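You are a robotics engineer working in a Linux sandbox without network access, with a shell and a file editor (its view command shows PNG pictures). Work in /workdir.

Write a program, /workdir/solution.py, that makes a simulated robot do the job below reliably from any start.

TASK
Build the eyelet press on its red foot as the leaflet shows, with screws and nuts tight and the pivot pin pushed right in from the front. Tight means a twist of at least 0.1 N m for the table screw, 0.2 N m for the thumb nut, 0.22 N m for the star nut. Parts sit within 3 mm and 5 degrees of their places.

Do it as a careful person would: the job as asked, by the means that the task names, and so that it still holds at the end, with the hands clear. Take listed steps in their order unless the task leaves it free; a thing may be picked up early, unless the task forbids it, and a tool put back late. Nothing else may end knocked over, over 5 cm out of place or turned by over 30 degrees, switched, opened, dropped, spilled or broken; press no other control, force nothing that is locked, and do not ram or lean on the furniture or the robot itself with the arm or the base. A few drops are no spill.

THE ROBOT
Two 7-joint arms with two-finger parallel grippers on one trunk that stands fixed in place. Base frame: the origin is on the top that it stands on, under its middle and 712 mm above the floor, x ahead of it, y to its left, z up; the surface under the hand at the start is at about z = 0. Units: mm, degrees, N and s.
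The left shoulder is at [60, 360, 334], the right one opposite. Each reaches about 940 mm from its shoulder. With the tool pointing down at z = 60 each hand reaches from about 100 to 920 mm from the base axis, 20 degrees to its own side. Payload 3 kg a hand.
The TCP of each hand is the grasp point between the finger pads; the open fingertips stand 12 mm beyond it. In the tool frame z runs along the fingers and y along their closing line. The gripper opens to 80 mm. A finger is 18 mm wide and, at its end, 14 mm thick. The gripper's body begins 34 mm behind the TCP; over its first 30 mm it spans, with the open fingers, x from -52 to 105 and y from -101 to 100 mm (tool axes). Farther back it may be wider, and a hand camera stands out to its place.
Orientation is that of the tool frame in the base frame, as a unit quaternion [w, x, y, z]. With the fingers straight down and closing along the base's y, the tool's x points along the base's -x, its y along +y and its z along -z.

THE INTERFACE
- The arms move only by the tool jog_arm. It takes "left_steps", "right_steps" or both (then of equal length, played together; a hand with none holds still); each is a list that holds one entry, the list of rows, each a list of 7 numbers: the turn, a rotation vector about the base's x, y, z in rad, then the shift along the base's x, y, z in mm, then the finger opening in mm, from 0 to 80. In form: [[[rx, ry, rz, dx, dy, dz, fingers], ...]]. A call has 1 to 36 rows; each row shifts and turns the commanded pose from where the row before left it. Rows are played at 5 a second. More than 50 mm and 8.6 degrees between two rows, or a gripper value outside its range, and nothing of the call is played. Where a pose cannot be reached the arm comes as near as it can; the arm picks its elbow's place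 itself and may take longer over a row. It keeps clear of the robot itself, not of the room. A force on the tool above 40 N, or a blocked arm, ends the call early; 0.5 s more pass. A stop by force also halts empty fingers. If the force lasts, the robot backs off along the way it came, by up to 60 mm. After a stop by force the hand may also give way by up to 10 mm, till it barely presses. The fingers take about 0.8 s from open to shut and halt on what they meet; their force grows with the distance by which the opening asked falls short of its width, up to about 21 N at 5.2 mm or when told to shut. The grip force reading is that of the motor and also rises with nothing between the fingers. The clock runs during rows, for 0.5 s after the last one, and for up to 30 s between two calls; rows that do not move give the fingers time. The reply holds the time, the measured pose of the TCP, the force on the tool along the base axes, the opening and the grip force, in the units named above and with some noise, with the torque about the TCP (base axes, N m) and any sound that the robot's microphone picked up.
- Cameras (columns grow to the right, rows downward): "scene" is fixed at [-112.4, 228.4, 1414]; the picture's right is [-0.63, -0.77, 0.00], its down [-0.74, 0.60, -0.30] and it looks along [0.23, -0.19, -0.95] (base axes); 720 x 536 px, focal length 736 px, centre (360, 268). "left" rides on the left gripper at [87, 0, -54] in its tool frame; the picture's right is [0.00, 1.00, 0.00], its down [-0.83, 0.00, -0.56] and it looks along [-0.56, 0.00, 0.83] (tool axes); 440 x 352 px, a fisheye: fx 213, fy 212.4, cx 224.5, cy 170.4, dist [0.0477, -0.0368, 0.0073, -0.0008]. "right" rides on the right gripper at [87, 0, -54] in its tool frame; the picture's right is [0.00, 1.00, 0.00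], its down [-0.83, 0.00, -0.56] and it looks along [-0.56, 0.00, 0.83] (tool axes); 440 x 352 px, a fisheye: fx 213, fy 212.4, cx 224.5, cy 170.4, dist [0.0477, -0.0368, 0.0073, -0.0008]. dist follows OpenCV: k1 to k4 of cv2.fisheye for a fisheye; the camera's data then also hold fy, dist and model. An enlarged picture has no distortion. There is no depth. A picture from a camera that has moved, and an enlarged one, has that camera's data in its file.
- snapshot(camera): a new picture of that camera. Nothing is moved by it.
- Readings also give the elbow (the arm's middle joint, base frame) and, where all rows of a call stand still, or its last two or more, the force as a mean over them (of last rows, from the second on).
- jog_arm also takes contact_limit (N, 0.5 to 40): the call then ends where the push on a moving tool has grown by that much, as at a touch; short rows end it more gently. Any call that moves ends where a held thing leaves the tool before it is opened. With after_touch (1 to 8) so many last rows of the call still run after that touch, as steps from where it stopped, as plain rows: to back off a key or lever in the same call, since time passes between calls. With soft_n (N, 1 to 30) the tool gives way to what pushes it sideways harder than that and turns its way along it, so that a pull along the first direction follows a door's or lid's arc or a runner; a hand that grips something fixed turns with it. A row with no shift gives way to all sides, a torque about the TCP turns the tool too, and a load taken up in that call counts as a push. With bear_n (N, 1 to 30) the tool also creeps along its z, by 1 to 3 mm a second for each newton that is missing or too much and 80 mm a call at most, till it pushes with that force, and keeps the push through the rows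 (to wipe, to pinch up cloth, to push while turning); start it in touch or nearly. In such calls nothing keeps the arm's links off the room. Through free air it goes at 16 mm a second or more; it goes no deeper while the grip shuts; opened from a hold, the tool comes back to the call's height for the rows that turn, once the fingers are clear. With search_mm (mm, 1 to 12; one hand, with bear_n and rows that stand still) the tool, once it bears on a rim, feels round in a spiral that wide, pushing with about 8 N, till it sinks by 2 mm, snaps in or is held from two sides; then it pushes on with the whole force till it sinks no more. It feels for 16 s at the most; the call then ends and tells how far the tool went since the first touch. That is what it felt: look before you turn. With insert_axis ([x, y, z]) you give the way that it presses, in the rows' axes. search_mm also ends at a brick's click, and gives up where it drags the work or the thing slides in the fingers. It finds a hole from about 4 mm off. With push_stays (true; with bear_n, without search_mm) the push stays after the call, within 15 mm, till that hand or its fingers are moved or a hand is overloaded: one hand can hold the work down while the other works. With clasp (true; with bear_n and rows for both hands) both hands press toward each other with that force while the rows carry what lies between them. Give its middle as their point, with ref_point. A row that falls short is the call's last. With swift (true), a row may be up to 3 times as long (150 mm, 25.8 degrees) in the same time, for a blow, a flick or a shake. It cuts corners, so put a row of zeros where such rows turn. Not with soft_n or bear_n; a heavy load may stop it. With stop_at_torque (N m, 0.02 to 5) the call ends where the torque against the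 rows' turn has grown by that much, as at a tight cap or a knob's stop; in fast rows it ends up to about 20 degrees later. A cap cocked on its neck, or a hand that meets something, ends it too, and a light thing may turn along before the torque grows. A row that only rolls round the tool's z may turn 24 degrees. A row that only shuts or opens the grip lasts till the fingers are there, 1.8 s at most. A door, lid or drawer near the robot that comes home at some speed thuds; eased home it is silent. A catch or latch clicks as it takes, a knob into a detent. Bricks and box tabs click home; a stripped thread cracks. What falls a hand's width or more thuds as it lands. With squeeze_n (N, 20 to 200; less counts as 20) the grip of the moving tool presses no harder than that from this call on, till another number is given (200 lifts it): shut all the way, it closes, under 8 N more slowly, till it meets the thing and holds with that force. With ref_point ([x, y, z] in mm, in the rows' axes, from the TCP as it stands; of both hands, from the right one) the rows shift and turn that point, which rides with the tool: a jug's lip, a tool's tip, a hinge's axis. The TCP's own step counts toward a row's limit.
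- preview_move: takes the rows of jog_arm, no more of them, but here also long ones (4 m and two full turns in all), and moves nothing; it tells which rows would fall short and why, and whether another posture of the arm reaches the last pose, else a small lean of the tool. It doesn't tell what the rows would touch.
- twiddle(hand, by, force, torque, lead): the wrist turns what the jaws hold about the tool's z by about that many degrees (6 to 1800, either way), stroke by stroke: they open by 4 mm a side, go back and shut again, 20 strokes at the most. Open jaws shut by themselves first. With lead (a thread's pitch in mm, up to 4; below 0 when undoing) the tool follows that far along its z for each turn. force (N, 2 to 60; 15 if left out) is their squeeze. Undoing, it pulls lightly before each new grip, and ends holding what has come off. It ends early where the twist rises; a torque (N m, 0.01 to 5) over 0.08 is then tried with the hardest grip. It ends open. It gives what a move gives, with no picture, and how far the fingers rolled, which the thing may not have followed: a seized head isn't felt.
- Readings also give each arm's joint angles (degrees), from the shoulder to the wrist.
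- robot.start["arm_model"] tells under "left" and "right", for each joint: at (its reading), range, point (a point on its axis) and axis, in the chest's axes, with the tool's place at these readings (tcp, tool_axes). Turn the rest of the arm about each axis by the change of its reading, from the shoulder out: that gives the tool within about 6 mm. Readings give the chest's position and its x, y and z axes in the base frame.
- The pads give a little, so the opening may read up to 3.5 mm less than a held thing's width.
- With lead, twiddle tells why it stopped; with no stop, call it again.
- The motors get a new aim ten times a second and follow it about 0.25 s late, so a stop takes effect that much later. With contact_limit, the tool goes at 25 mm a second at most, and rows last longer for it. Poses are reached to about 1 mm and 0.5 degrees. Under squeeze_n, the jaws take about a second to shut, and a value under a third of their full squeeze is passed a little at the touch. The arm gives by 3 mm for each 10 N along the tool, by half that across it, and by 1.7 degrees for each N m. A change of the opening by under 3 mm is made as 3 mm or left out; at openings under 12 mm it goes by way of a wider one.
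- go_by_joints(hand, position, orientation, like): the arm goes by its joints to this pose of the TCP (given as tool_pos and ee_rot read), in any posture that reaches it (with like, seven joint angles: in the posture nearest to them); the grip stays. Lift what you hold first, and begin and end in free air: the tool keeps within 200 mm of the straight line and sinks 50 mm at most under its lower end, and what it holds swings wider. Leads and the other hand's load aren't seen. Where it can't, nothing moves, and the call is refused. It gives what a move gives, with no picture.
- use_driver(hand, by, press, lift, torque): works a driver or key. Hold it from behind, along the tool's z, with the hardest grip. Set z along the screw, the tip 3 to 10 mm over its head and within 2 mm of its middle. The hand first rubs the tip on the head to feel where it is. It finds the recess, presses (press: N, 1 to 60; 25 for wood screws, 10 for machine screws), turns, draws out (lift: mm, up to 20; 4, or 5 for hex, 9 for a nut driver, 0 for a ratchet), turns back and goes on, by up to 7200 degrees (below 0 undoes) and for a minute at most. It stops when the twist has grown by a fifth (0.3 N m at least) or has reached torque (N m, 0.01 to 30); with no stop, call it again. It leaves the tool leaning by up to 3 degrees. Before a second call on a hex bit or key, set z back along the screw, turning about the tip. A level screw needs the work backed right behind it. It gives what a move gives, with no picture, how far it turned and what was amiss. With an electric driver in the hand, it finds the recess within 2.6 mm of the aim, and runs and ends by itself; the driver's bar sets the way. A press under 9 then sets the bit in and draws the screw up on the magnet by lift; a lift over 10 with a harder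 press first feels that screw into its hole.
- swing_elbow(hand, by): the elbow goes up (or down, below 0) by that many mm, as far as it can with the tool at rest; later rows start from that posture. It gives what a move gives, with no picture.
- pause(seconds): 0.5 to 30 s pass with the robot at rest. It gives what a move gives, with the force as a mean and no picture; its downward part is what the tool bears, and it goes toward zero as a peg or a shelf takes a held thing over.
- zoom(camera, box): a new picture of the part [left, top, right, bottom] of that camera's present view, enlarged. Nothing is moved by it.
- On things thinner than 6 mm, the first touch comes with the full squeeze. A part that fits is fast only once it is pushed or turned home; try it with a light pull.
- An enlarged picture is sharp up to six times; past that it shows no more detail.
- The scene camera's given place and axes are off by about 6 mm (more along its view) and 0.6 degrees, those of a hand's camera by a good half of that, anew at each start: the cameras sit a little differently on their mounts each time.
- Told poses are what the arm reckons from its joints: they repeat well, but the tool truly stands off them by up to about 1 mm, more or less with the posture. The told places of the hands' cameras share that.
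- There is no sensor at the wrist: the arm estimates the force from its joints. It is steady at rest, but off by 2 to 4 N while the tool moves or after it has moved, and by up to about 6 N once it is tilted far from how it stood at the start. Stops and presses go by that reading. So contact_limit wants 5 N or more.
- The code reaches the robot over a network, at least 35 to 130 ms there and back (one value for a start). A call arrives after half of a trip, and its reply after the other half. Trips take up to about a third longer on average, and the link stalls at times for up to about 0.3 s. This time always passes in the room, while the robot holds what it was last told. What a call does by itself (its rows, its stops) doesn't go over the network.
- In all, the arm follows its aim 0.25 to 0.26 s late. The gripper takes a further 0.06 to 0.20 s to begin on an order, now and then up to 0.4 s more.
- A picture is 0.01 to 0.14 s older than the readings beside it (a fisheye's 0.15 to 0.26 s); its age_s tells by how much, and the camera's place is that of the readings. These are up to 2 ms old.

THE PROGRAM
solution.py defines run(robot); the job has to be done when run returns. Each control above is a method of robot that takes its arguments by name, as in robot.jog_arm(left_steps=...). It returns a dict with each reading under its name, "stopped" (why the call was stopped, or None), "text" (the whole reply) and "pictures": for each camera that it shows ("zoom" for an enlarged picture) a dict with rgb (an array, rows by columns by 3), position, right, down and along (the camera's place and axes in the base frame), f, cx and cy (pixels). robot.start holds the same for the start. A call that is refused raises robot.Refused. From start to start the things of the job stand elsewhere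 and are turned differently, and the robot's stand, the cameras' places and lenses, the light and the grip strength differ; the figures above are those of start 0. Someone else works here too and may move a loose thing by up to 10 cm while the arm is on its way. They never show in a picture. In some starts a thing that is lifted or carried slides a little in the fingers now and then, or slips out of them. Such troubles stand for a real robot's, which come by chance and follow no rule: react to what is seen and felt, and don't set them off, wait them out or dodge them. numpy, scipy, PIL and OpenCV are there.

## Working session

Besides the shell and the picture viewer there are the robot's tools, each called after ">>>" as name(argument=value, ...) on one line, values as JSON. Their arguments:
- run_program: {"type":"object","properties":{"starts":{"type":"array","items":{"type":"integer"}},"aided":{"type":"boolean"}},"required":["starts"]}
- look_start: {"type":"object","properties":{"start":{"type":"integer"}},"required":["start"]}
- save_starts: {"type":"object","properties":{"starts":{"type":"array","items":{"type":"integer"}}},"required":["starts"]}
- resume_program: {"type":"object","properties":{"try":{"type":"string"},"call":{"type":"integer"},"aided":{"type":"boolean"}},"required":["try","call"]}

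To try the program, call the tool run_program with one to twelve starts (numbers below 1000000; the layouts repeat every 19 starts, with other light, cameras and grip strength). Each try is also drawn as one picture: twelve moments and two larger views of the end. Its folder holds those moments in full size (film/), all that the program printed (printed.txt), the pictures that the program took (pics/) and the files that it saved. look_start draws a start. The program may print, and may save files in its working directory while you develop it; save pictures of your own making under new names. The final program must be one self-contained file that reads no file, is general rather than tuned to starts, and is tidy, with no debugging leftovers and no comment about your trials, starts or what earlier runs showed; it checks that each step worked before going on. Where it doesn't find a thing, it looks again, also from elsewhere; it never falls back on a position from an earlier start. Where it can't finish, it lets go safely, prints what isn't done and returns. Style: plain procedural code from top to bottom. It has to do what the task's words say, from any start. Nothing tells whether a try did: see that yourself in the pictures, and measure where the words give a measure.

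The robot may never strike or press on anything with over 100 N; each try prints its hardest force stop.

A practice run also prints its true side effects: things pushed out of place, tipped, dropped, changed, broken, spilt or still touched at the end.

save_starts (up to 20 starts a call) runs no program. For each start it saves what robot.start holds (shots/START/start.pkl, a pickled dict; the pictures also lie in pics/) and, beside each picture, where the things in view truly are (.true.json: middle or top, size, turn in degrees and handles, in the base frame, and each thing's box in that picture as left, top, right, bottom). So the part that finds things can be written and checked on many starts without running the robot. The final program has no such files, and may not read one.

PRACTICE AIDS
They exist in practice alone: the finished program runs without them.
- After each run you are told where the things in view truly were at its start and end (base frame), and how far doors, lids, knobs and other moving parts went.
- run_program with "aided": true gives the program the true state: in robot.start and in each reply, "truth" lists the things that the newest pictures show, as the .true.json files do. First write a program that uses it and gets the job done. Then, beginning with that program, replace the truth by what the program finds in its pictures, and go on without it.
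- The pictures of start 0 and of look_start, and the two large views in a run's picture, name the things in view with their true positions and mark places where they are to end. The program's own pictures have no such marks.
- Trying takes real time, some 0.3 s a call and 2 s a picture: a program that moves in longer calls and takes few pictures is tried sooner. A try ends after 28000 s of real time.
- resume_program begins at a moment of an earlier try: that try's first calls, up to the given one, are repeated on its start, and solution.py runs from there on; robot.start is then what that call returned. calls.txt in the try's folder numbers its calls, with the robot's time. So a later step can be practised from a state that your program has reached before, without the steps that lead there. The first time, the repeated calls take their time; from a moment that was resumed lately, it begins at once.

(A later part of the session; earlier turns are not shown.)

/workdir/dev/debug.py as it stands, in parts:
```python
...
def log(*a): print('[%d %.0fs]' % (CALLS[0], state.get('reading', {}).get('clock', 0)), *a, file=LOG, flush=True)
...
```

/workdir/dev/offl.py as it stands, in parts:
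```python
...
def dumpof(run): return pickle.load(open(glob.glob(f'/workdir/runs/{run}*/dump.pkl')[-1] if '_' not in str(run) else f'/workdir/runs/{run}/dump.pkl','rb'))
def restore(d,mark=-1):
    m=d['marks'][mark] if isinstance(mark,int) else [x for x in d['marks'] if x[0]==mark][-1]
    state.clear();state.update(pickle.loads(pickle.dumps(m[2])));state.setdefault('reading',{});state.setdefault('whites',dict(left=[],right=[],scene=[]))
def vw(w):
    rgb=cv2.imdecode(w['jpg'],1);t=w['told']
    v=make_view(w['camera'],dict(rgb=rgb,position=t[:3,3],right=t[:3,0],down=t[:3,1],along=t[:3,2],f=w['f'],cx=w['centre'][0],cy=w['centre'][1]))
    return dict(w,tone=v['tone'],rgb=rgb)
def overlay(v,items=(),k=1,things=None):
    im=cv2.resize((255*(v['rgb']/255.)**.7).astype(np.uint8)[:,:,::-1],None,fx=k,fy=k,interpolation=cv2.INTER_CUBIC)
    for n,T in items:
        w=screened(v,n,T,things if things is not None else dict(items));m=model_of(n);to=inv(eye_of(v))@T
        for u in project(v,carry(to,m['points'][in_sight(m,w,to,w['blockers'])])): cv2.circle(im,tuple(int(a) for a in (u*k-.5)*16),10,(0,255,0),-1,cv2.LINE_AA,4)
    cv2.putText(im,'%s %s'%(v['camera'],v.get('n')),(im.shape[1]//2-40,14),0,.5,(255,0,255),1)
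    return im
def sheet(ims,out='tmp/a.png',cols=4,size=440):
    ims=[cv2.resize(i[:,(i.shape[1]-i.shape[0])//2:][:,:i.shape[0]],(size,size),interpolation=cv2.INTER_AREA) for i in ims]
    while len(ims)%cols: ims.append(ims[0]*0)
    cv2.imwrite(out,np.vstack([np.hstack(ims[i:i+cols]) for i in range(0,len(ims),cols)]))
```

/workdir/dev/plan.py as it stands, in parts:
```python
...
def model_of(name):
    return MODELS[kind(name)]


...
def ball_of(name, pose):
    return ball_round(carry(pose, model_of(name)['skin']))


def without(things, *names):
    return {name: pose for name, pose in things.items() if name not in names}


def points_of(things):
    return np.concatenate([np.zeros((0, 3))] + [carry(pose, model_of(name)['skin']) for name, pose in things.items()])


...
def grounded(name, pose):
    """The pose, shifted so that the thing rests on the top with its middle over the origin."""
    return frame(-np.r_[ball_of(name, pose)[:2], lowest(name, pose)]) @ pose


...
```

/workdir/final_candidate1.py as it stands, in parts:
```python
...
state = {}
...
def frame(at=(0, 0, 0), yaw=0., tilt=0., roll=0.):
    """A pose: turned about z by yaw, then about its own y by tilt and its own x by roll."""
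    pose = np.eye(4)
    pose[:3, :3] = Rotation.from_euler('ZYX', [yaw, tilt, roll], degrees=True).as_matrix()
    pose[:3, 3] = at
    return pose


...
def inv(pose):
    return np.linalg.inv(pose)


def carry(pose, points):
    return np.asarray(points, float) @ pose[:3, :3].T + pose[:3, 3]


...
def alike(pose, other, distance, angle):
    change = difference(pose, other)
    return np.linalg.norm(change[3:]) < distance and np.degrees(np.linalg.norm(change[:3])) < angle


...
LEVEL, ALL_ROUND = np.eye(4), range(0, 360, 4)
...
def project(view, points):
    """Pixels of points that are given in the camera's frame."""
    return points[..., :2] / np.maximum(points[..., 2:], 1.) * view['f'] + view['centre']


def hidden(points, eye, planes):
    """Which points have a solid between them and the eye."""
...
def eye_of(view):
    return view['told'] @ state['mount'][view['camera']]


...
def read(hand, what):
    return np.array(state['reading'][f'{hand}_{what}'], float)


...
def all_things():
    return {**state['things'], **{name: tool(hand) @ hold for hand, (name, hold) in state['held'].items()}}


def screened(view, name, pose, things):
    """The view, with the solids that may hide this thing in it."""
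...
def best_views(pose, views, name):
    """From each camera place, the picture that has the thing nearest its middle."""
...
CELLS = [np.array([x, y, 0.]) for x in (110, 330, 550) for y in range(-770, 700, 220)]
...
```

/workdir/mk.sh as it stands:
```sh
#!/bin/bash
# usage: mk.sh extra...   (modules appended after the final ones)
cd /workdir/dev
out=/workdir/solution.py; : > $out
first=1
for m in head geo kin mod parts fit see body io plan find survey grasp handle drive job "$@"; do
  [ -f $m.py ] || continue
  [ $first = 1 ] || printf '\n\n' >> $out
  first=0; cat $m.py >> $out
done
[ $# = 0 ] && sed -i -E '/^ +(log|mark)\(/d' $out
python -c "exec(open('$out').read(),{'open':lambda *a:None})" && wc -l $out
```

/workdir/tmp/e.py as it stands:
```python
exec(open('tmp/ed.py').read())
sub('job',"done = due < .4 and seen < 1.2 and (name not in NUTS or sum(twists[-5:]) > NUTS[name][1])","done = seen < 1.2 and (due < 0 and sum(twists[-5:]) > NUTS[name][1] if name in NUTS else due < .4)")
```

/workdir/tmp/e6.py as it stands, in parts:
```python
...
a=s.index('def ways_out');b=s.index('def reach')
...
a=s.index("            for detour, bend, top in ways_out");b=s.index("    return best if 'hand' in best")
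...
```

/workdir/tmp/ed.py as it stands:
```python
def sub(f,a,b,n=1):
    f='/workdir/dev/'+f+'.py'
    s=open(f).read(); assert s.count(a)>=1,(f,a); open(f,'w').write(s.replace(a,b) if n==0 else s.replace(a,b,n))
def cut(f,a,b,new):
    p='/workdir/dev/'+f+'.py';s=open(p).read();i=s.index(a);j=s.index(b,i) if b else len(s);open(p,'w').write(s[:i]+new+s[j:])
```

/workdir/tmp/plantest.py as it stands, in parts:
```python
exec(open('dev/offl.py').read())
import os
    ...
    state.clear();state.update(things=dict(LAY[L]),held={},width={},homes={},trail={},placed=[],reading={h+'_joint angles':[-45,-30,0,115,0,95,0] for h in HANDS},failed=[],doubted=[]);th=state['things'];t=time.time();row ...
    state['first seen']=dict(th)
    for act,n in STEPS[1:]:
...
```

```bash
cd /workdir && cat > dev/change.py <<'E'
# The top, as a grid of points 2 mm apart.
GRID = np.moveaxis(np.mgrid[-60:690:2., -880:660:2., 0:1][..., 0], 0, -1)


def from_scene(views):
    return [view for view in views if view['camera'] == 'scene']


def top_map(views):
    """The tone in which the scene camera shows each cell of the grid; not a number where it has no view."""
    tones = np.full(GRID.shape, np.nan, np.float32)
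    for view in from_scene(views):
        pixels = np.float32(project(view, carry(inv(eye_of(view)), GRID)))
        shown = ((pixels > 3) & (pixels < view['size'] - 3)).all(2)
        tones[shown] = cv2.remap(cv2.GaussianBlur(view['tone'], (0, 0), 1.5), pixels - .5, None, cv2.INTER_LINEAR)[shown]
    return tones


def changed_cells(views):
    """For each cell of the grid: 1 if the scene camera shows it otherwise than at first, -1 if just the same, else 0."""
    if not from_scene(views):
        return np.zeros(GRID.shape[:2])
    change = top_map(views) - state['first map']
    change = np.abs(change - np.nanmedian(change, axis=(0, 1))).max(2)
    changed = cv2.morphologyEx(np.uint8(change > max(.07, 5 * np.nanmedian(change))), cv2.MORPH_OPEN, np.ones((2, 2)))
    return np.where(np.isnan(change), 0, 2. * cv2.dilate(changed, np.ones((5, 5))) - 1)


def cells_behind(points):
    """The cells of the grid that the scene camera has behind these points."""
    eye = (state['lens']['scene']['place'] @ state['mount']['scene'])[:3, 3]
    cells = (eye + (points - eye) * eye[2] / (eye[2] - points[:, 2:]) - GRID[0, 0])[:, :2] / 2
    return tuple(np.clip(np.round(cells).astype(int), 0, np.subtract(GRID.shape[:2], 1)).T)


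def novelty(name, pose, views, changes):
    """1 if the scene camera shows a change where the thing would be, -1 if it shows none, 0 if it can't tell."""
    points = points_of({name: pose})[::5]
    for view in best_views(pose, from_scene(views), name):
        shown = ~hidden(carry(inv(eye_of(view)), points), np.zeros(3), screened(view, name, pose, all_things())['blockers'])
        if shown.mean() > .3 and not alike(pose, state['first seen'].get(name, pose), 5, 181):
            return np.median(changes[cells_behind(points[shown])])
    return 0


def new_spots(name, changes):
    """Rows of a score and a pose of the thing, for each changed spot that is not the old or the new place of a thing."""
    before, now, known = state['first seen'], all_things(), np.zeros(changes.shape, np.uint8)
    still = [other for other in before if other in now and alike(before[other], now[other], 2, 2)]
    for layout in (before, now):
        known[cells_behind(points_of(without(layout, *still)))] = 1
    known = cv2.dilate(known, np.ones((9, 9))) > 0
    patches = cv2.connectedComponents(np.uint8(changes > 0))[1]
    count, spots = cv2.connectedComponents(cv2.morphologyEx(np.uint8((changes > 0) & ~known), cv2.MORPH_OPEN, np.ones((7, 7))))
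    size, rows = np.prod(np.sort(np.ptp(model_of(name)['skin'], axis=0))[1:] + 10) / 4, []
    for spot in (spots == label for label in range(1, count)):
        alone = not np.isin(patches[spot], patches[known]).any()
        rows.append((.3 + .2 * alone - .1 * abs(np.log(spot.sum() / size)), frame(GRID[spot].mean(0)) @ grounded(name, LEVEL)))
    return rows
E
sed -i 's/find survey/find change survey/' mk.sh dev/offl.py
cat > tmp/spots.py <<'E'
exec(open('dev/offl.py').read())
import re
cells={tuple(c) for c in CELLS}
ims=[]
for r in sys.argv[1:]:
    d=dumpof(r);restore(d)
    sc=[w for w in d['views'] if w['camera']=='scene' and tuple(w['aim']) in cells]
    ref=top_map([vw(w) for w in sc if w['call']<sc[0]['call']+25])
    res=[(int(m[1]),m[2],m[3]) for m in re.finditer(r'\[(\d+) \d+s\] RESULT (\w+) (.*)',open(f'runs/{r}/log.txt').read())]
    last=None;n=0
    for i,m in enumerate(d['marks']):
        if m[0].startswith('search') and n<int(os.environ.get('N',3)):
            restore(d,i);state['first map']=ref;state['held']={};name=m[0].split()[1]
            views=[vw(w) for w in sc if m[1]-100<w['call']<=m[1]]
            if not views: continue
            n+=1
            t=time.time();ch=changed_cells(views)
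            rows=sorted([(s+.25*novelty(name,p,views,ch),ball_of(name,p)[:2]) for s,p in new_spots(name,ch)],key=first,reverse=True)
            R=[x for x in res if x[0]>=m[1] and x[1]==name][:1]
            print(r,m[:2],R and R[0][2].split('array')[-1],len(rows),' '.join('%.2f(%.0f %.0f)'%(s,*p) for s,p in rows[:6]),'%.1fs'%(time.time()-t),flush=True)
            im=np.clip(np.exp(np.nan_to_num(top_map(views)))-25,0,255)[...,::-1].astype(np.uint8).copy()
            e=cv2.morphologyEx(np.uint8(ch>0),cv2.MORPH_GRADIENT,np.ones((2,2)))>0;im[e]=(0,255,0)
            im=im[::-1,::-1].copy()
            for k,(s,p) in enumerate(rows[:8]): cv2.putText(im,str(k),(int((660-p[1])/2),int((690-p[0])/2)),0,.6,(255,0,255),2)
            cv2.putText(im,'%s %s %d'%(r,*m[:2]),(5,15),0,.5,(255,0,255),1);ims.append(im)
while len(ims)%2: ims.append(ims[0]*0)
ims=ims[:8];cv2.imwrite('tmp/a.png',np.vstack([np.hstack(ims[i:i+2]) for i in range(0,len(ims),2)]))
E
python tmp/spots.py 065_start115 065_start119 065_start121
```

```text
065_start115 ('search driver', 658) ([244.84,  40.46,  17.11])) 34 0.48(19 589) 0.45(363 -711) 0.34(237 524) 0.32(132 458) 0.29(273 -784) 0.27(110 -767) 0.5s
065_start115 ('search guide', 1006) ([116.4 , 168.21,   9.4 ])) 36 0.68(-19 128) 0.50(101 184) 0.50(255 -696) 0.49(117 -744) 0.49(441 -768) 0.48(270 -776) 0.4s
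065_start115 ('search guide', 1117) ([458.04, -79.87,   9.36])) 36 0.47(426 -751) 0.46(375 143) 0.46(288 165) 0.46(326 -239) 0.45(135 461) 0.42(33 516) 0.4s
065_start119 ('search table', 235) ([136.36,  85.44,   4.  ])) 22 0.49(23 -590) 0.47(-8 -400) 0.46(134 -624) 0.37(-13 471) 0.36(154 -517) 0.34(126 464) 0.9s
065_start119 ('search screw1', 392) ([ 416.2 , -269.21,   18.98])) 16 0.73(-22 137) 0.70(-41 95) 0.70(10 48) 0.48(476 365) 0.47(36 -290) 0.45(566 320) 0.4s
065_start119 ('search screw2', 570) ([264.79,   6.76,   5.68])) 22 0.72(-14 139) 0.71(-41 93) 0.68(10 51) 0.68(436 -144) 0.63(416 -398) 0.47(36 -290) 0.6s
065_start121 ('search table', 261) ([326.17, 106.93,   4.  ])) 31 0.55(501 35) 0.52(449 162) 0.49(6 -569) 0.49(399 -27) 0.45(350 67) 0.43(258 -569) 0.8s
065_start121 ('search table', 371) ([366.87,  67.34,   4.  ])) 32 0.55(501 36) 0.52(449 162) 0.49(350 54) 0.49(399 -27) 0.41(23 -554) 0.40(497 356) 0.5s
065_start121 ('search guide', 1543) ([461.1 , 156.11,   9.  ])) 31 0.65(666 146) 0.61(184 -72) 0.54(398 -26) 0.53(353 65) 0.49(502 347) 0.48(423 172) 0.8s
```

View /workdir/tmp/a.png

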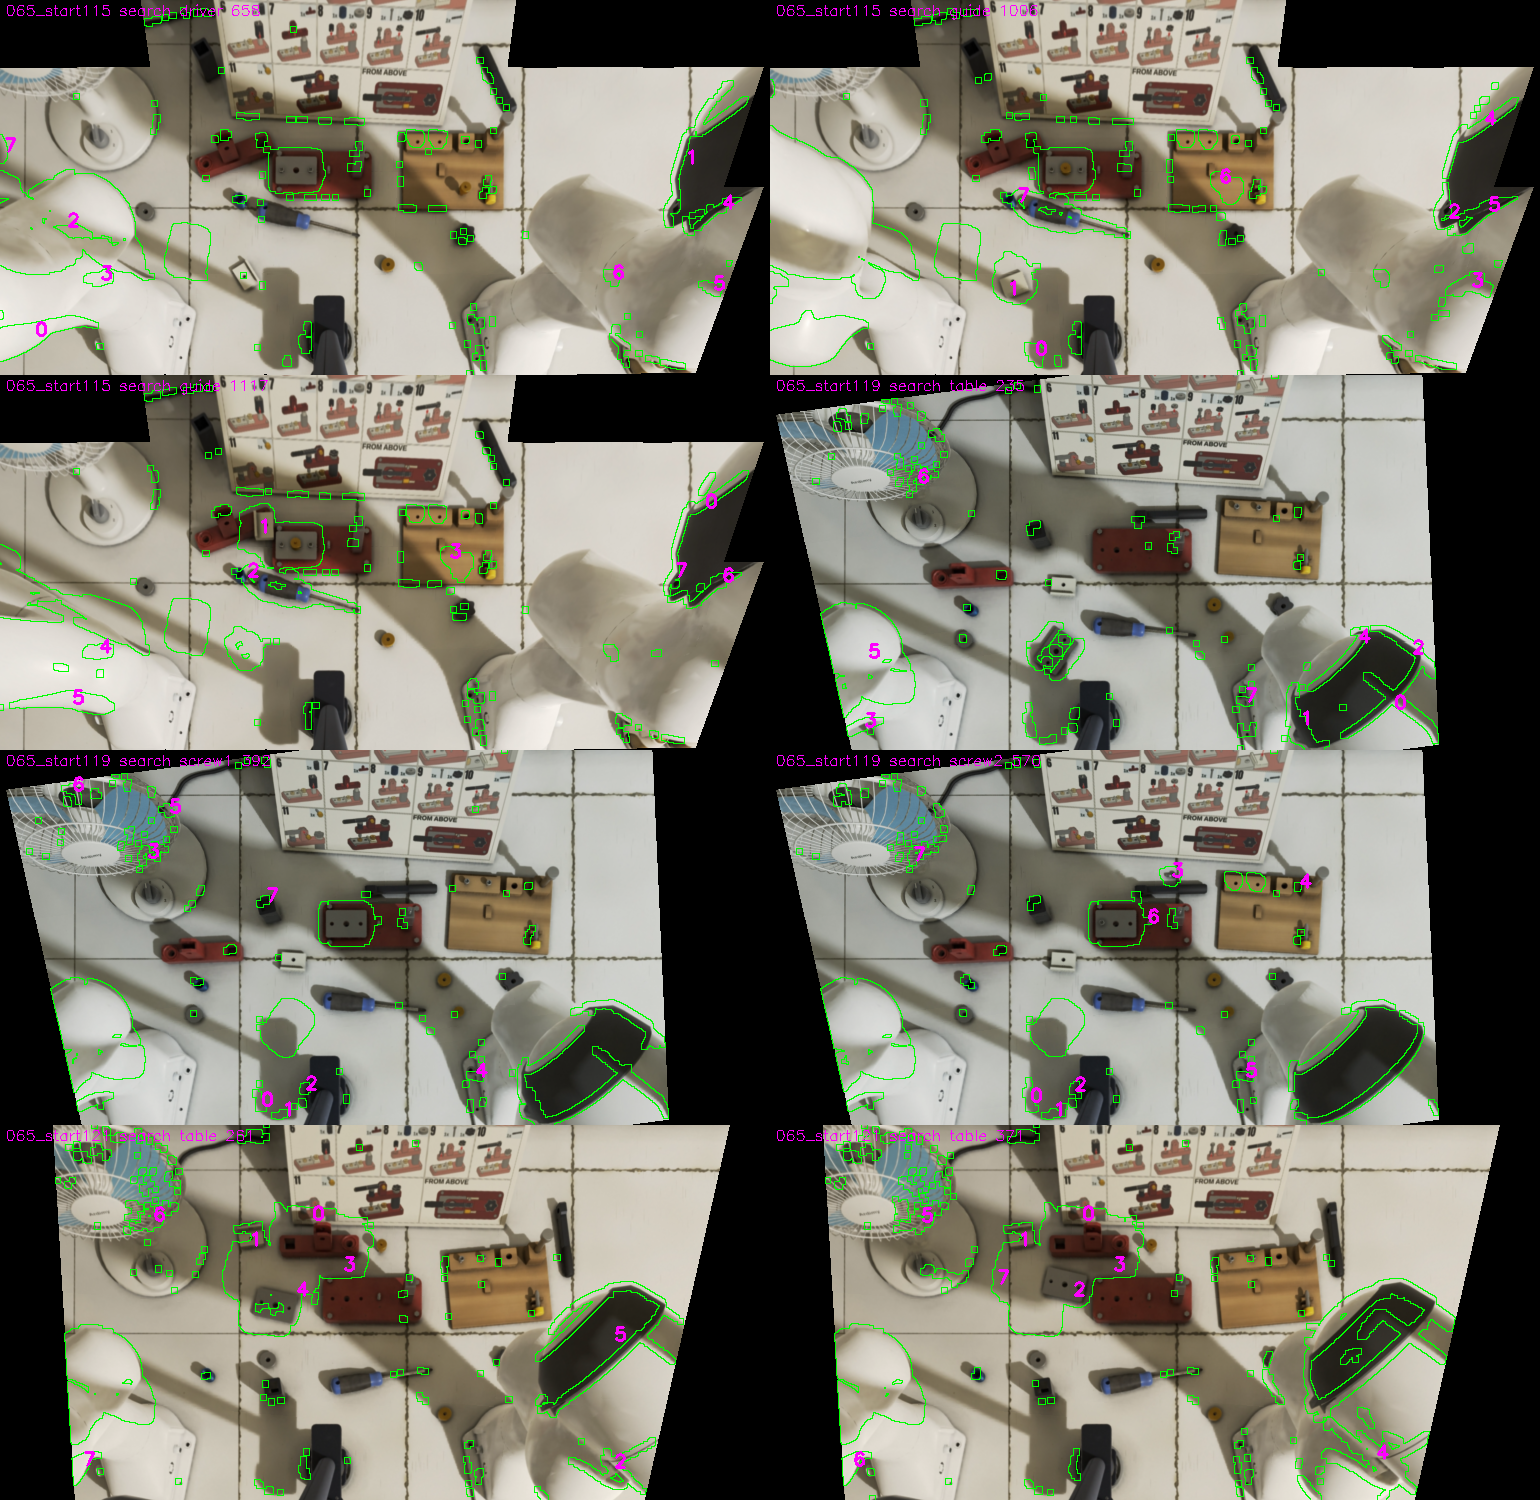

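```bash
cd /workdir && python - <<'E'
exec(open('tmp/ed.py').read())
cut('change',"    change = top_map(views) - state['first map']","def cells_behind","""    tones, before = top_map(views), state['first map']
    tones -= np.nanmedian(tones - before, axis=(0, 1))
    change = np.maximum(tones - cv2.dilate(before, None), cv2.erode(before, None) - tones).max(2)
    changed = cv2.morphologyEx(np.uint8(change > .05), cv2.MORPH_OPEN, np.ones((2, 2)))
    return np.where(np.isnan(change), 0, 2. * cv2.dilate(changed, np.ones((7, 7))) - 1)


""")
s=open('tmp/spots.py').read()
s=s.replace("rows=sorted([(s+.25*novelty(name,p,views,ch),ball_of(name,p)[:2]) for s,p in new_spots(name,ch)]","rows=sorted([(s,ball_of(name,p)[:2]) for s,p in new_spots(name,ch) if novelty(name,p,views,ch)>0]")
open('tmp/spots.py','w').write(s)
E
python tmp/spots.py 065_start115 065_start119 062_start108 062_start109 062_start114 057_start73 042_start100 042_start103 042_start101 042_start97 042_start99 041_start66 041_start73 041_start76 2>&1 | cut -c1-200; cat tmp/pt1.txt tmp/pt2.txt
```

```text
065_start115 ('search driver', 658) ([244.84,  40.46,  17.11])) 0  0.8s
065_start115 ('search guide', 1006) ([116.4 , 168.21,   9.4 ])) 5 0.46(-20 120) 0.22(324 -239) 0.22(111 199) 0.20(92 149) 0.19(292 162) 0.8s
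065_start115 ('search guide', 1117) ([458.04, -79.87,   9.36])) 3 0.21(326 -239) 0.21(379 143) 0.19(292 162) 0.7s
065_start119 ('search table', 235) ([136.36,  85.44,   4.  ])) 0  0.9s
065_start119 ('search screw1', 392) ([ 416.2 , -269.21,   18.98])) 3 0.50(147 -195) 0.45(388 127) 0.39(-25 115) 0.9s
065_start119 ('search screw2', 570) ([264.79,   6.76,   5.68])) 5 0.49(147 -196) 0.46(-37 91) 0.45(388 127) 0.45(-16 134) 0.45(441 -139) 0.4s
062_start108 ('search screw1', 276) ([ 370.98, -279.64,   13.62])) 2 0.45(146 -197) 0.23(379 -282) 0.7s
062_start109 ('search tube', 428) ([499.56, 243.29,  30.  ])) 4 0.34(502 249) 0.27(261 223) 0.18(247 138) 0.16(188 163) 0.9s
062_start109 ('search driver', 891) ([176.78,   8.69,  17.03])) 3 0.30(482 243) 0.28(412 175) 0.10(564 298) 0.7s
062_start109 ('search collar', 903) ([188.05, 334.11,   5.33])) 9 0.43(155 -197) 0.39(-37 95) 0.27(254 231) 0.26(564 298) 0.24(245 137) 0.21(188 163) 0.8s
062_start114 ('search driver', 542) ([ 214.88, -113.85,   17.07])) 2 0.36(312 638) 0.25(241 -167) 1.1s
Traceback (most recent call last):
  File "/workdir/tmp/spots.py", line 6, in <module>
    d=dumpof(r);restore(d)
  File "<string>", line 7, in dumpof
FileNotFoundError: [Errno 2] No such file or directory: '/workdir/runs/042_start100/dump.pkl'
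```

View /workdir/tmp/a.png

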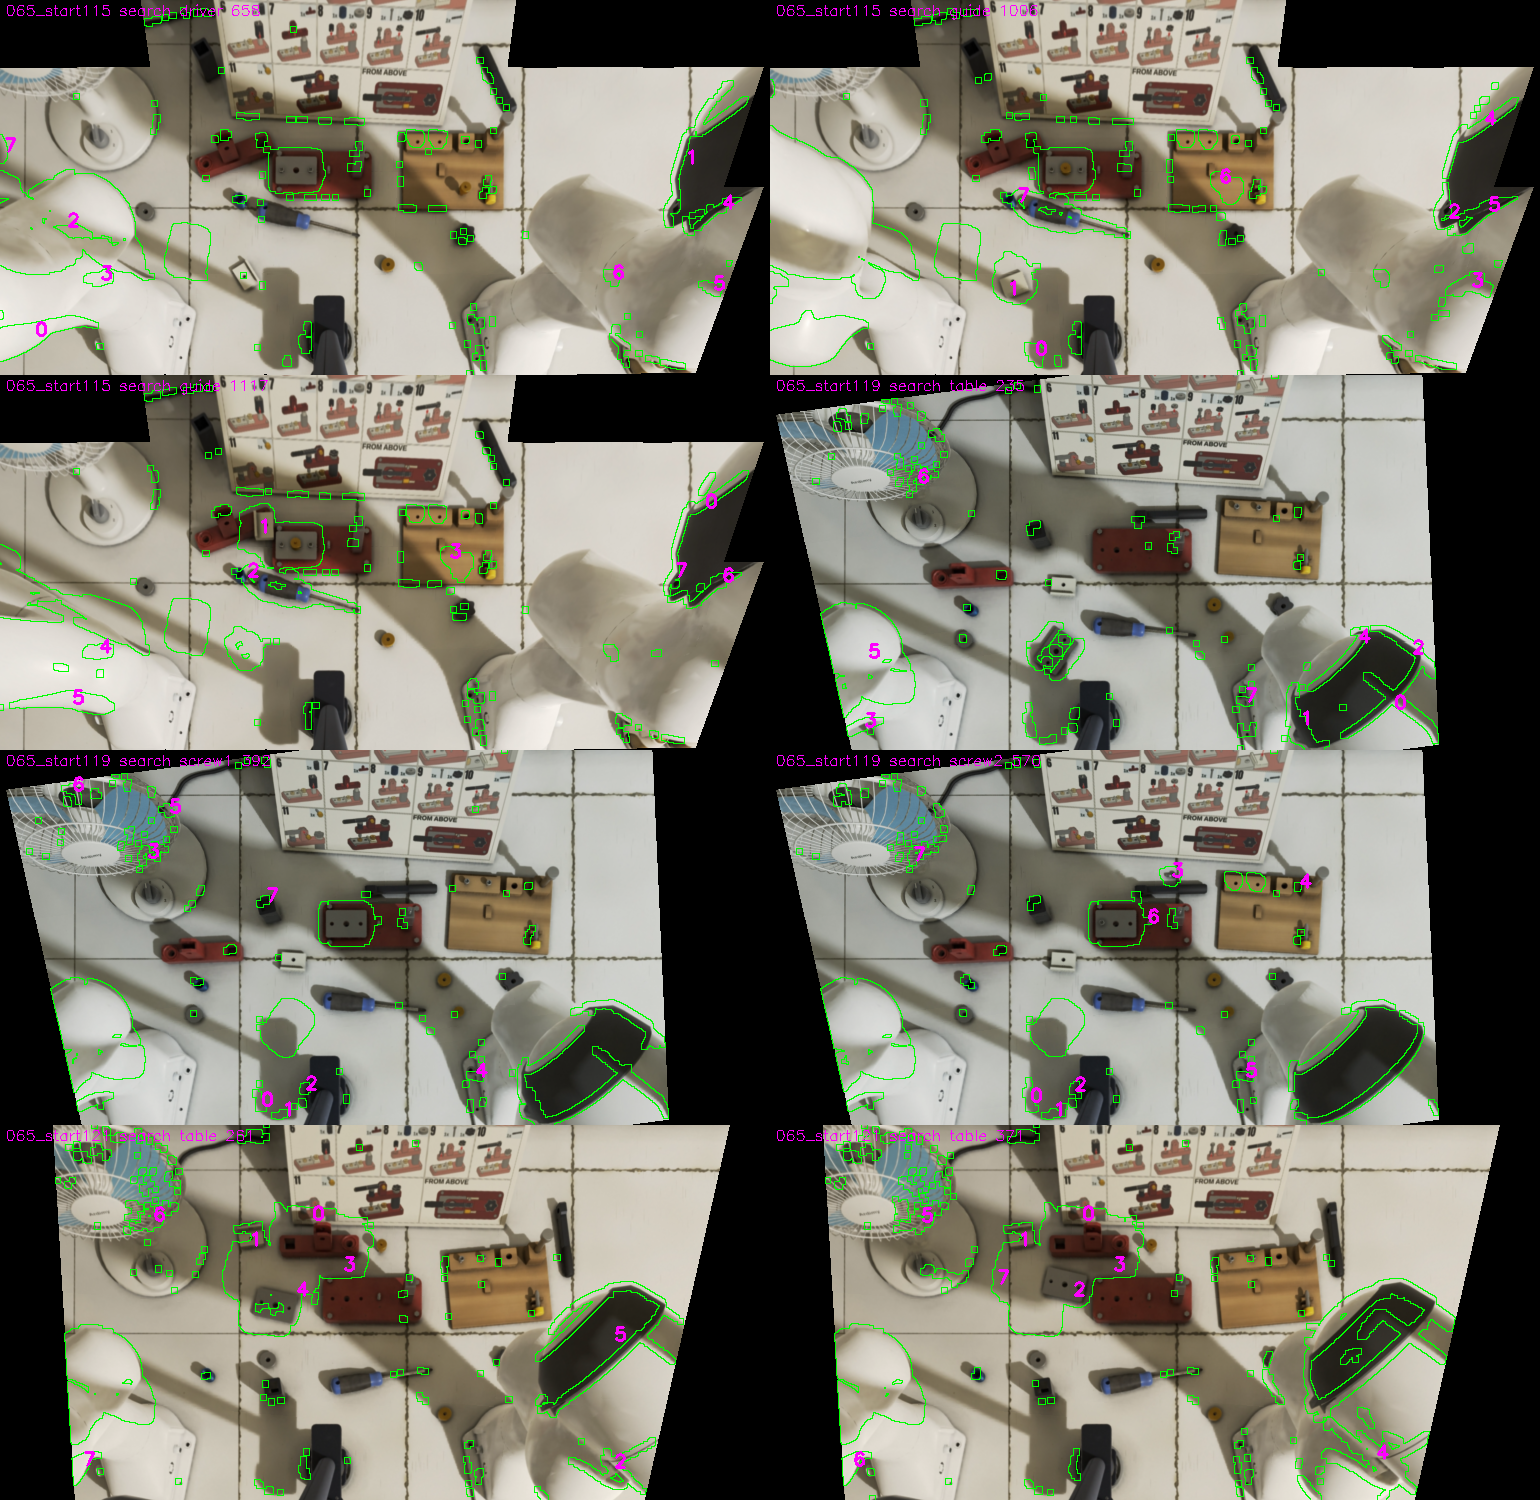

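```bash
cd /workdir && python - <<'E'
exec(open('tmp/ed.py').read())
cut('change',"def changed_cells","def cells_behind",'''def change_map(views):
    """How far the scene camera shows the surroundings of each cell changed since the first look; not a number where it can't tell."""
    tones, before = top_map(views), state['first map']
    shared = np.isfinite(tones - before).all(2)
    tones -= np.median((tones - before)[shared], axis=0) if shared.any() else 0
    change = np.nan_to_num(np.maximum(tones - cv2.dilate(before, None), cv2.erode(before, None) - tones).max(2))
    return np.where(shared, cv2.dilate(cv2.erode(change, np.ones((2, 2))), np.ones((7, 7))), np.nan)


''')
sub('change',"            return np.median(changes[cells_behind(points[shown])])","            return np.median(np.nan_to_num(np.sign(changes[cells_behind(points[shown])] - LEAST_CHANGE)))")
sub('change',"np.uint8(changes > 0))[1]","np.uint8(changes > LEAST_CHANGE))[1]")
sub('change',"np.uint8((changes > 0) & ~known)","np.uint8((patches > 0) & ~known)")
sub('change',"0, -1)\n","0, -1)\nLEAST_CHANGE = .05\n")
sub('change',"""        rows.append((.3 + .2 * alone - .1 * abs(np.log(spot.sum() / size)), frame(GRID[spot].mean(0)) @ grounded(name, LEVEL)))
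""","""        score = min(np.median(changes[spot]), .25) * (2 + alone) - .1 * abs(np.log(spot.sum() / size))
        rows.append((score, frame(GRID[spot].mean(0)) @ grounded(name, LEVEL)))
""")
E
python tmp/spots.py 065_start115 065_start119 062_start108 062_start109 062_start114 065_start121  $(ls runs/04[12]*/dump.pkl | cut -d/ -f2) 2>&1 | cut -c1-200; cat tmp/pt1.txt tmp/pt2.txt; ps aux | grep plantest | head
```

```text
Traceback (most recent call last):
  File "/workdir/tmp/spots.py", line 17, in <module>
    t=time.time();ch=changed_cells(views)
                     ^^^^^^^^^^^^^
NameError: name 'changed_cells' is not defined
agent    16963  0.0  0.0   4320  2600 ?        S    00:59   0:00 grep plantest
```

View /workdir/tmp/a.png

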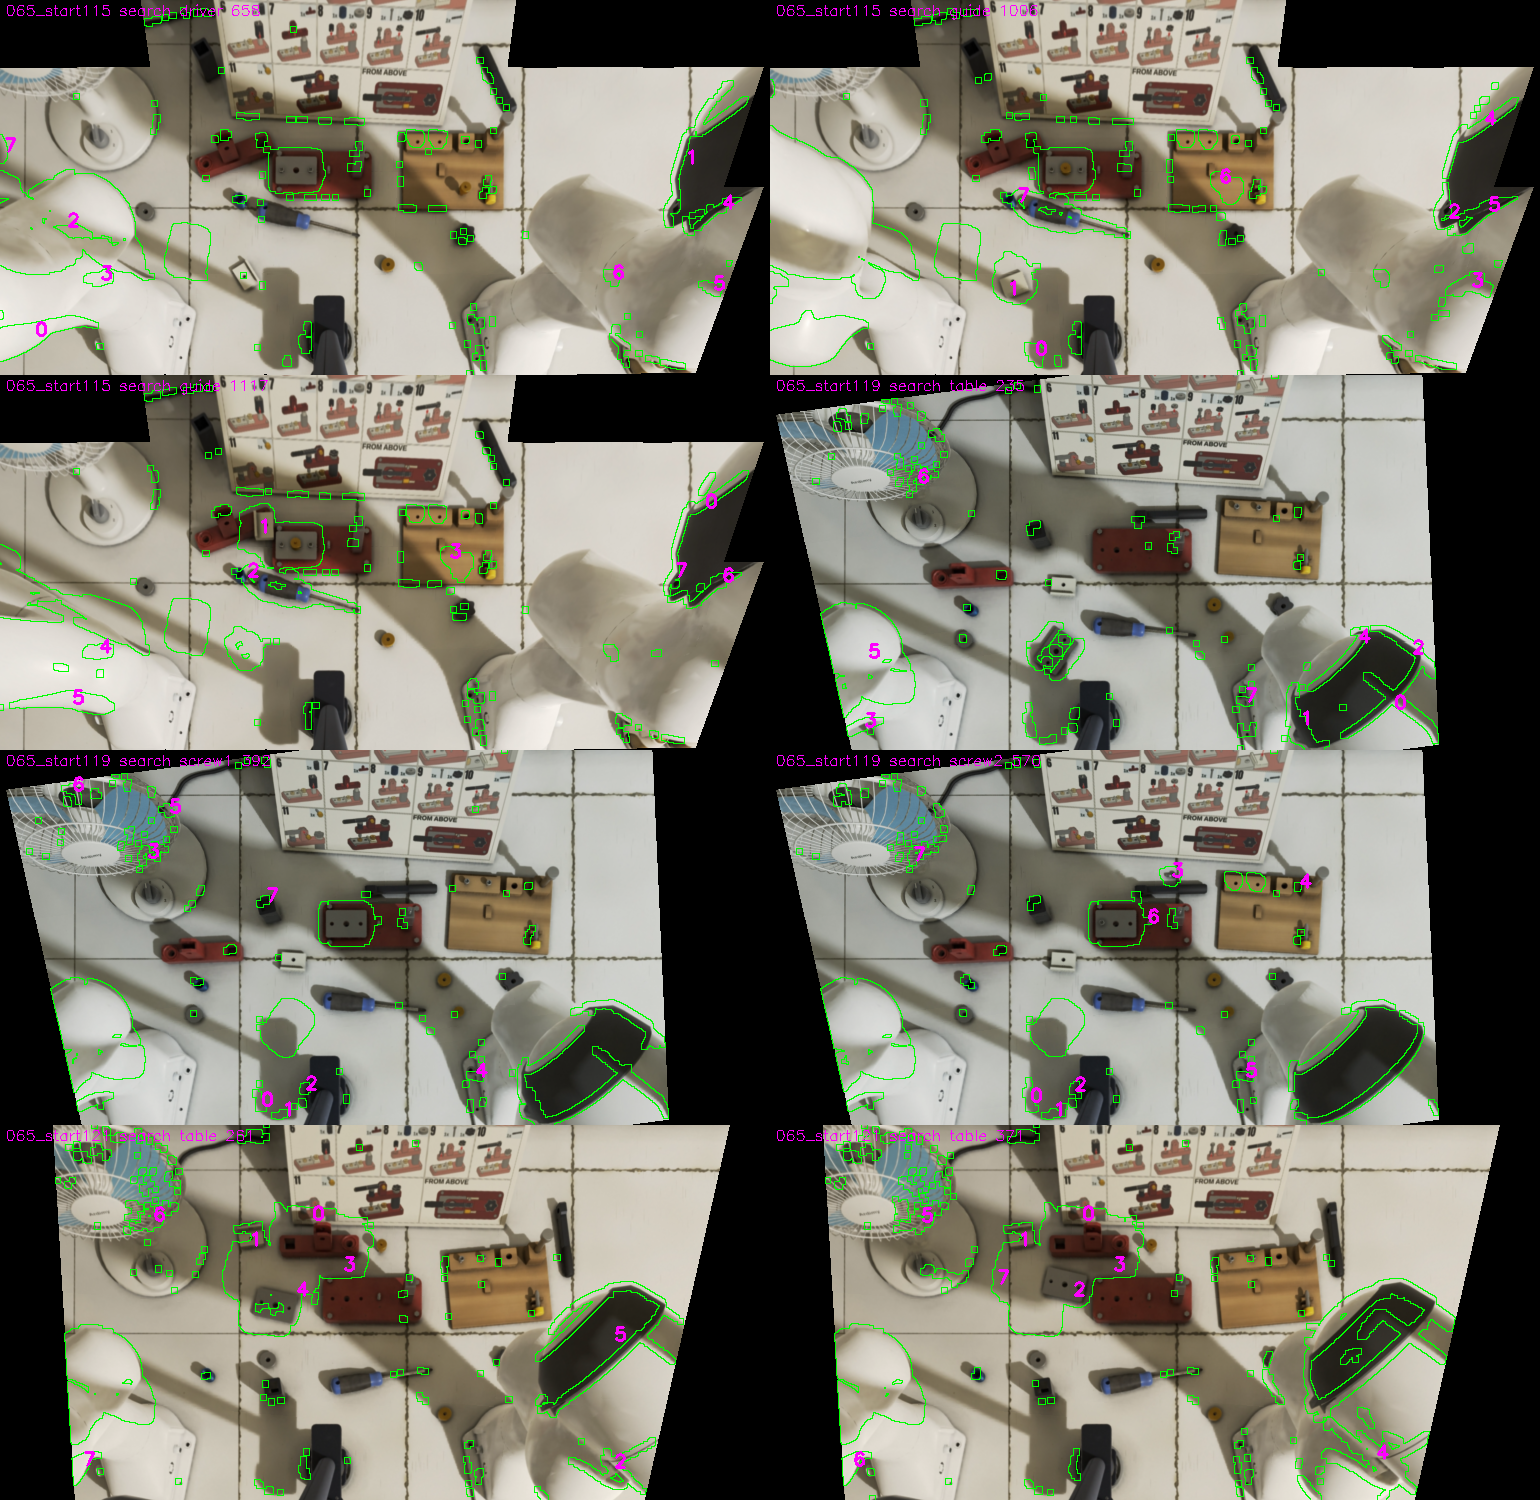

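```bash
cd /workdir && sed -i 's/changed_cells/change_map/; s/np.uint8(ch>0)/np.uint8(ch>.05)/' tmp/spots.py && python tmp/spots.py 065_start115 065_start119 062_start108 062_start109 062_start114 065_start121  $(ls runs/04[12]*/dump.pkl | cut -d/ -f2) 2>&1 | cut -c1-170; cat tmp/pt1.txt tmp/pt2.txt
```

```text
065_start115 ('search driver', 658) ([244.84,  40.46,  17.11])) 0  0.4s
065_start115 ('search guide', 1006) ([116.4 , 168.21,   9.4 ])) 4 0.41(110 197) 0.40(325 -240) 0.17(-21 119) 0.15(92 148) 0.4s
065_start115 ('search guide', 1117) ([458.04, -79.87,   9.36])) 3 0.42(379 142) 0.40(325 -240) -0.02(278 165) 0.4s
065_start119 ('search table', 235) ([136.36,  85.44,   4.  ])) 0  0.4s
065_start119 ('search screw1', 392) ([ 416.2 , -269.21,   18.98])) 3 0.17(-39 92) 0.15(146 -196) 0.13(-16 133) 0.9s
065_start119 ('search screw2', 570) ([264.79,   6.76,   5.68])) 4 0.71(440 -140) 0.16(146 -197) 0.15(-38 90) 0.15(-17 133) 0.4s
062_start108 ('search screw1', 276) ([ 370.98, -279.64,   13.62])) 2 0.44(378 -283) 0.09(145 -198) 0.5s
062_start109 ('search tube', 428) ([499.56, 243.29,  30.  ])) 5 0.49(264 224) 0.18(501 248) 0.01(245 137) -0.00(188 162) -0.13(212 206) 0.9s
062_start109 ('search driver', 891) ([176.78,   8.69,  17.03])) 3 0.14(481 242) 0.07(563 297) -0.19(396 185) 1.0s
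062_start109 ('search collar', 903) ([188.05, 334.11,   5.33])) 7 0.49(260 233) 0.23(563 297) 0.08(154 -198) 0.08(244 137) 0.05(188 162) -0.00(481 242) 1.0s
062_start114 ('search driver', 542) ([ 214.88, -113.85,   17.07])) 2 0.44(241 -169) 0.05(311 638) 0.9s
065_start121 ('search table', 261) ([326.17, 106.93,   4.  ])) 7 0.42(503 61) 0.32(344 64) 0.29(400 -31) 0.16(438 167) 0.14(486 -31) -0.09(386 206) 0.5s
065_start121 ('search table', 371) ([366.87,  67.34,   4.  ])) 6 0.44(349 54) 0.43(503 62) 0.30(401 -31) 0.18(430 172) 0.14(486 -31) -0.12(507 -27) 0.5s
065_start121 ('search guide', 1543) ([461.1 , 156.11,   9.  ])) 7 0.40(504 61) 0.38(354 64) 0.38(398 -28) 0.35(459 -77) 0.27(196 -28) 0.22(486 -31) 1.0s
041_start66 ('search anvil', 839) ([ 231.48, -266.15,   10.86])) 9 0.67(237 -262) 0.58(320 -229) 0.49(620 208) 0.42(499 337) 0.31(251 -4) 0.27(461 -72) 0.4s
041_start66 ('search spring', 1664) ([115.81, 155.23,  13.01])) 11 0.55(441 507) 0.41(216 299) 0.25(275 -25) 0.24(369 -173) 0.17(185 199) 0.13(43 91) 0.4s
041_start66 ('search spring', 1781) ([115.75, 155.31,  13.  ])) 11 0.53(441 507) 0.41(216 299) 0.25(275 -26) 0.24(369 -173) 0.17(186 199) 0.12(-35 88) 0.4s
041_start73 ('search spring', 979) ([209.77, 323.61,  13.  ])) 2 0.11(412 91) -0.01(464 71) 0.8s
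041_start73 ('search spring', 2061) False 12 0.70(485 -164) 0.58(519 -268) 0.57(399 256) 0.45(273 328) 0.39(516 416) 0.16(-37 91) 1.0s
041_start73 ('search spring', 2198) ([328.97, 161.68, 107.78])) 12 0.70(485 -164) 0.45(273 328) 0.42(546 -222) 0.39(516 416) 0.17(-36 91) 0.15(229 134) 0.9s
041_start76 ('search thumb', 913) ([ 213.27, -215.95,   12.92])) 9 0.22(279 33) 0.14(233 -212) 0.14(-33 91) 0.13(151 255) 0.11(160 -314) 0.07(501 187) 1.1s
041_start76 ('search thumb', 1052) ([210.32,  42.56,  12.9 ])) 10 0.22(274 34) 0.16(-33 92) 0.12(152 255) 0.11(158 -314) 0.07(501 187) 0.07(216 -247) 0.5s
041_start76 ('search star', 1809) ([258.58, 119.56,   8.16])) 15 0.67(477 -357) 0.49(438 -65) 0.45(279 131) 0.42(127 241) 0.41(153 166) 0.21(355 108) 0.9s
041_start83 ('search anvil', 1003) ([ 114.63, -225.48,   17.  ])) 11 0.41(463 -75) 0.36(354 61) 0.29(397 -27) 0.21(312 641) 0.21(203 -7) 0.20(498 39) 0.7s
041_start83 ('search anvil', 1149) False 11 0.53(318 -163) 0.32(402 -46) 0.26(272 -0) 0.21(409 289) 0.20(342 -93) 0.18(551 197) 0.9s
041_start83 ('search anvil', 1302) False 11 0.41(463 -75) 0.37(354 62) 0.29(397 -28) 0.21(203 -7) 0.20(497 40) 0.18(342 -93) 0.5s
042_start103 ('search screw2', 388) False 1 0.25(262 -43) 0.8s
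042_start103 ('search screw2', 576) ([417.28, -71.69,   5.68])) 1 0.25(262 -43) 0.8s
042_start103 ('search star', 2309) ([ 113.99, -251.04,    8.03])) 8 0.73(317 -214) 0.53(637 263) 0.43(305 -307) 0.39(259 118) 0.37(260 -21) 0.27(448 -34) 0.8s
042_start105 ('search star', 1642) ([ 203.22, -276.99,    8.  ])) 11 0.75(468 -221) 0.39(272 -365) 0.36(210 198) 0.31(268 -6) 0.31(384 652) 0.26(214 92) 0.5s
042_start107 ('search anvil', 1238) False 3 0.45(328 -488) 0.21(171 42) 0.02(146 -197) 0.9s
042_start107 ('search anvil', 1409) False 2 0.45(328 -488) 0.20(173 39) 0.5s
042_start107 ('search anvil', 1574) False 2 0.45(329 -488) 0.20(173 39) 0.8s
042_start99 ('search star', 1572) ([ 160.08, -179.67,    8.15])) 9 0.57(618 295) 0.48(190 129) 0.47(125 255) 0.38(396 652) 0.30(261 -15) 0.23(448 283) 0.8s
042_start99 ('search star', 1692) ([ 160.45, -178.91,    8.05])) 9 0.57(618 295) 0.48(190 129) 0.47(125 255) 0.38(396 652) 0.30(261 -16) 0.23(447 282) 0.5s
042_start99 ('search star', 1854) ([ 159.92, -178.43,    8.12])) 9 0.57(618 295) 0.48(190 129) 0.47(125 255) 0.37(396 652) 0.30(261 -16) 0.23(447 282) 0.5s
2 189s table (32 171) take r0:35~ | guide (279 117) take r30:20 colJ[ 60.   9.  10. 141.  76.   9.  85.] | star (101 -214) take l-15:15~ col11, star down (380 160):2, star (380 160) take r0:4
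```

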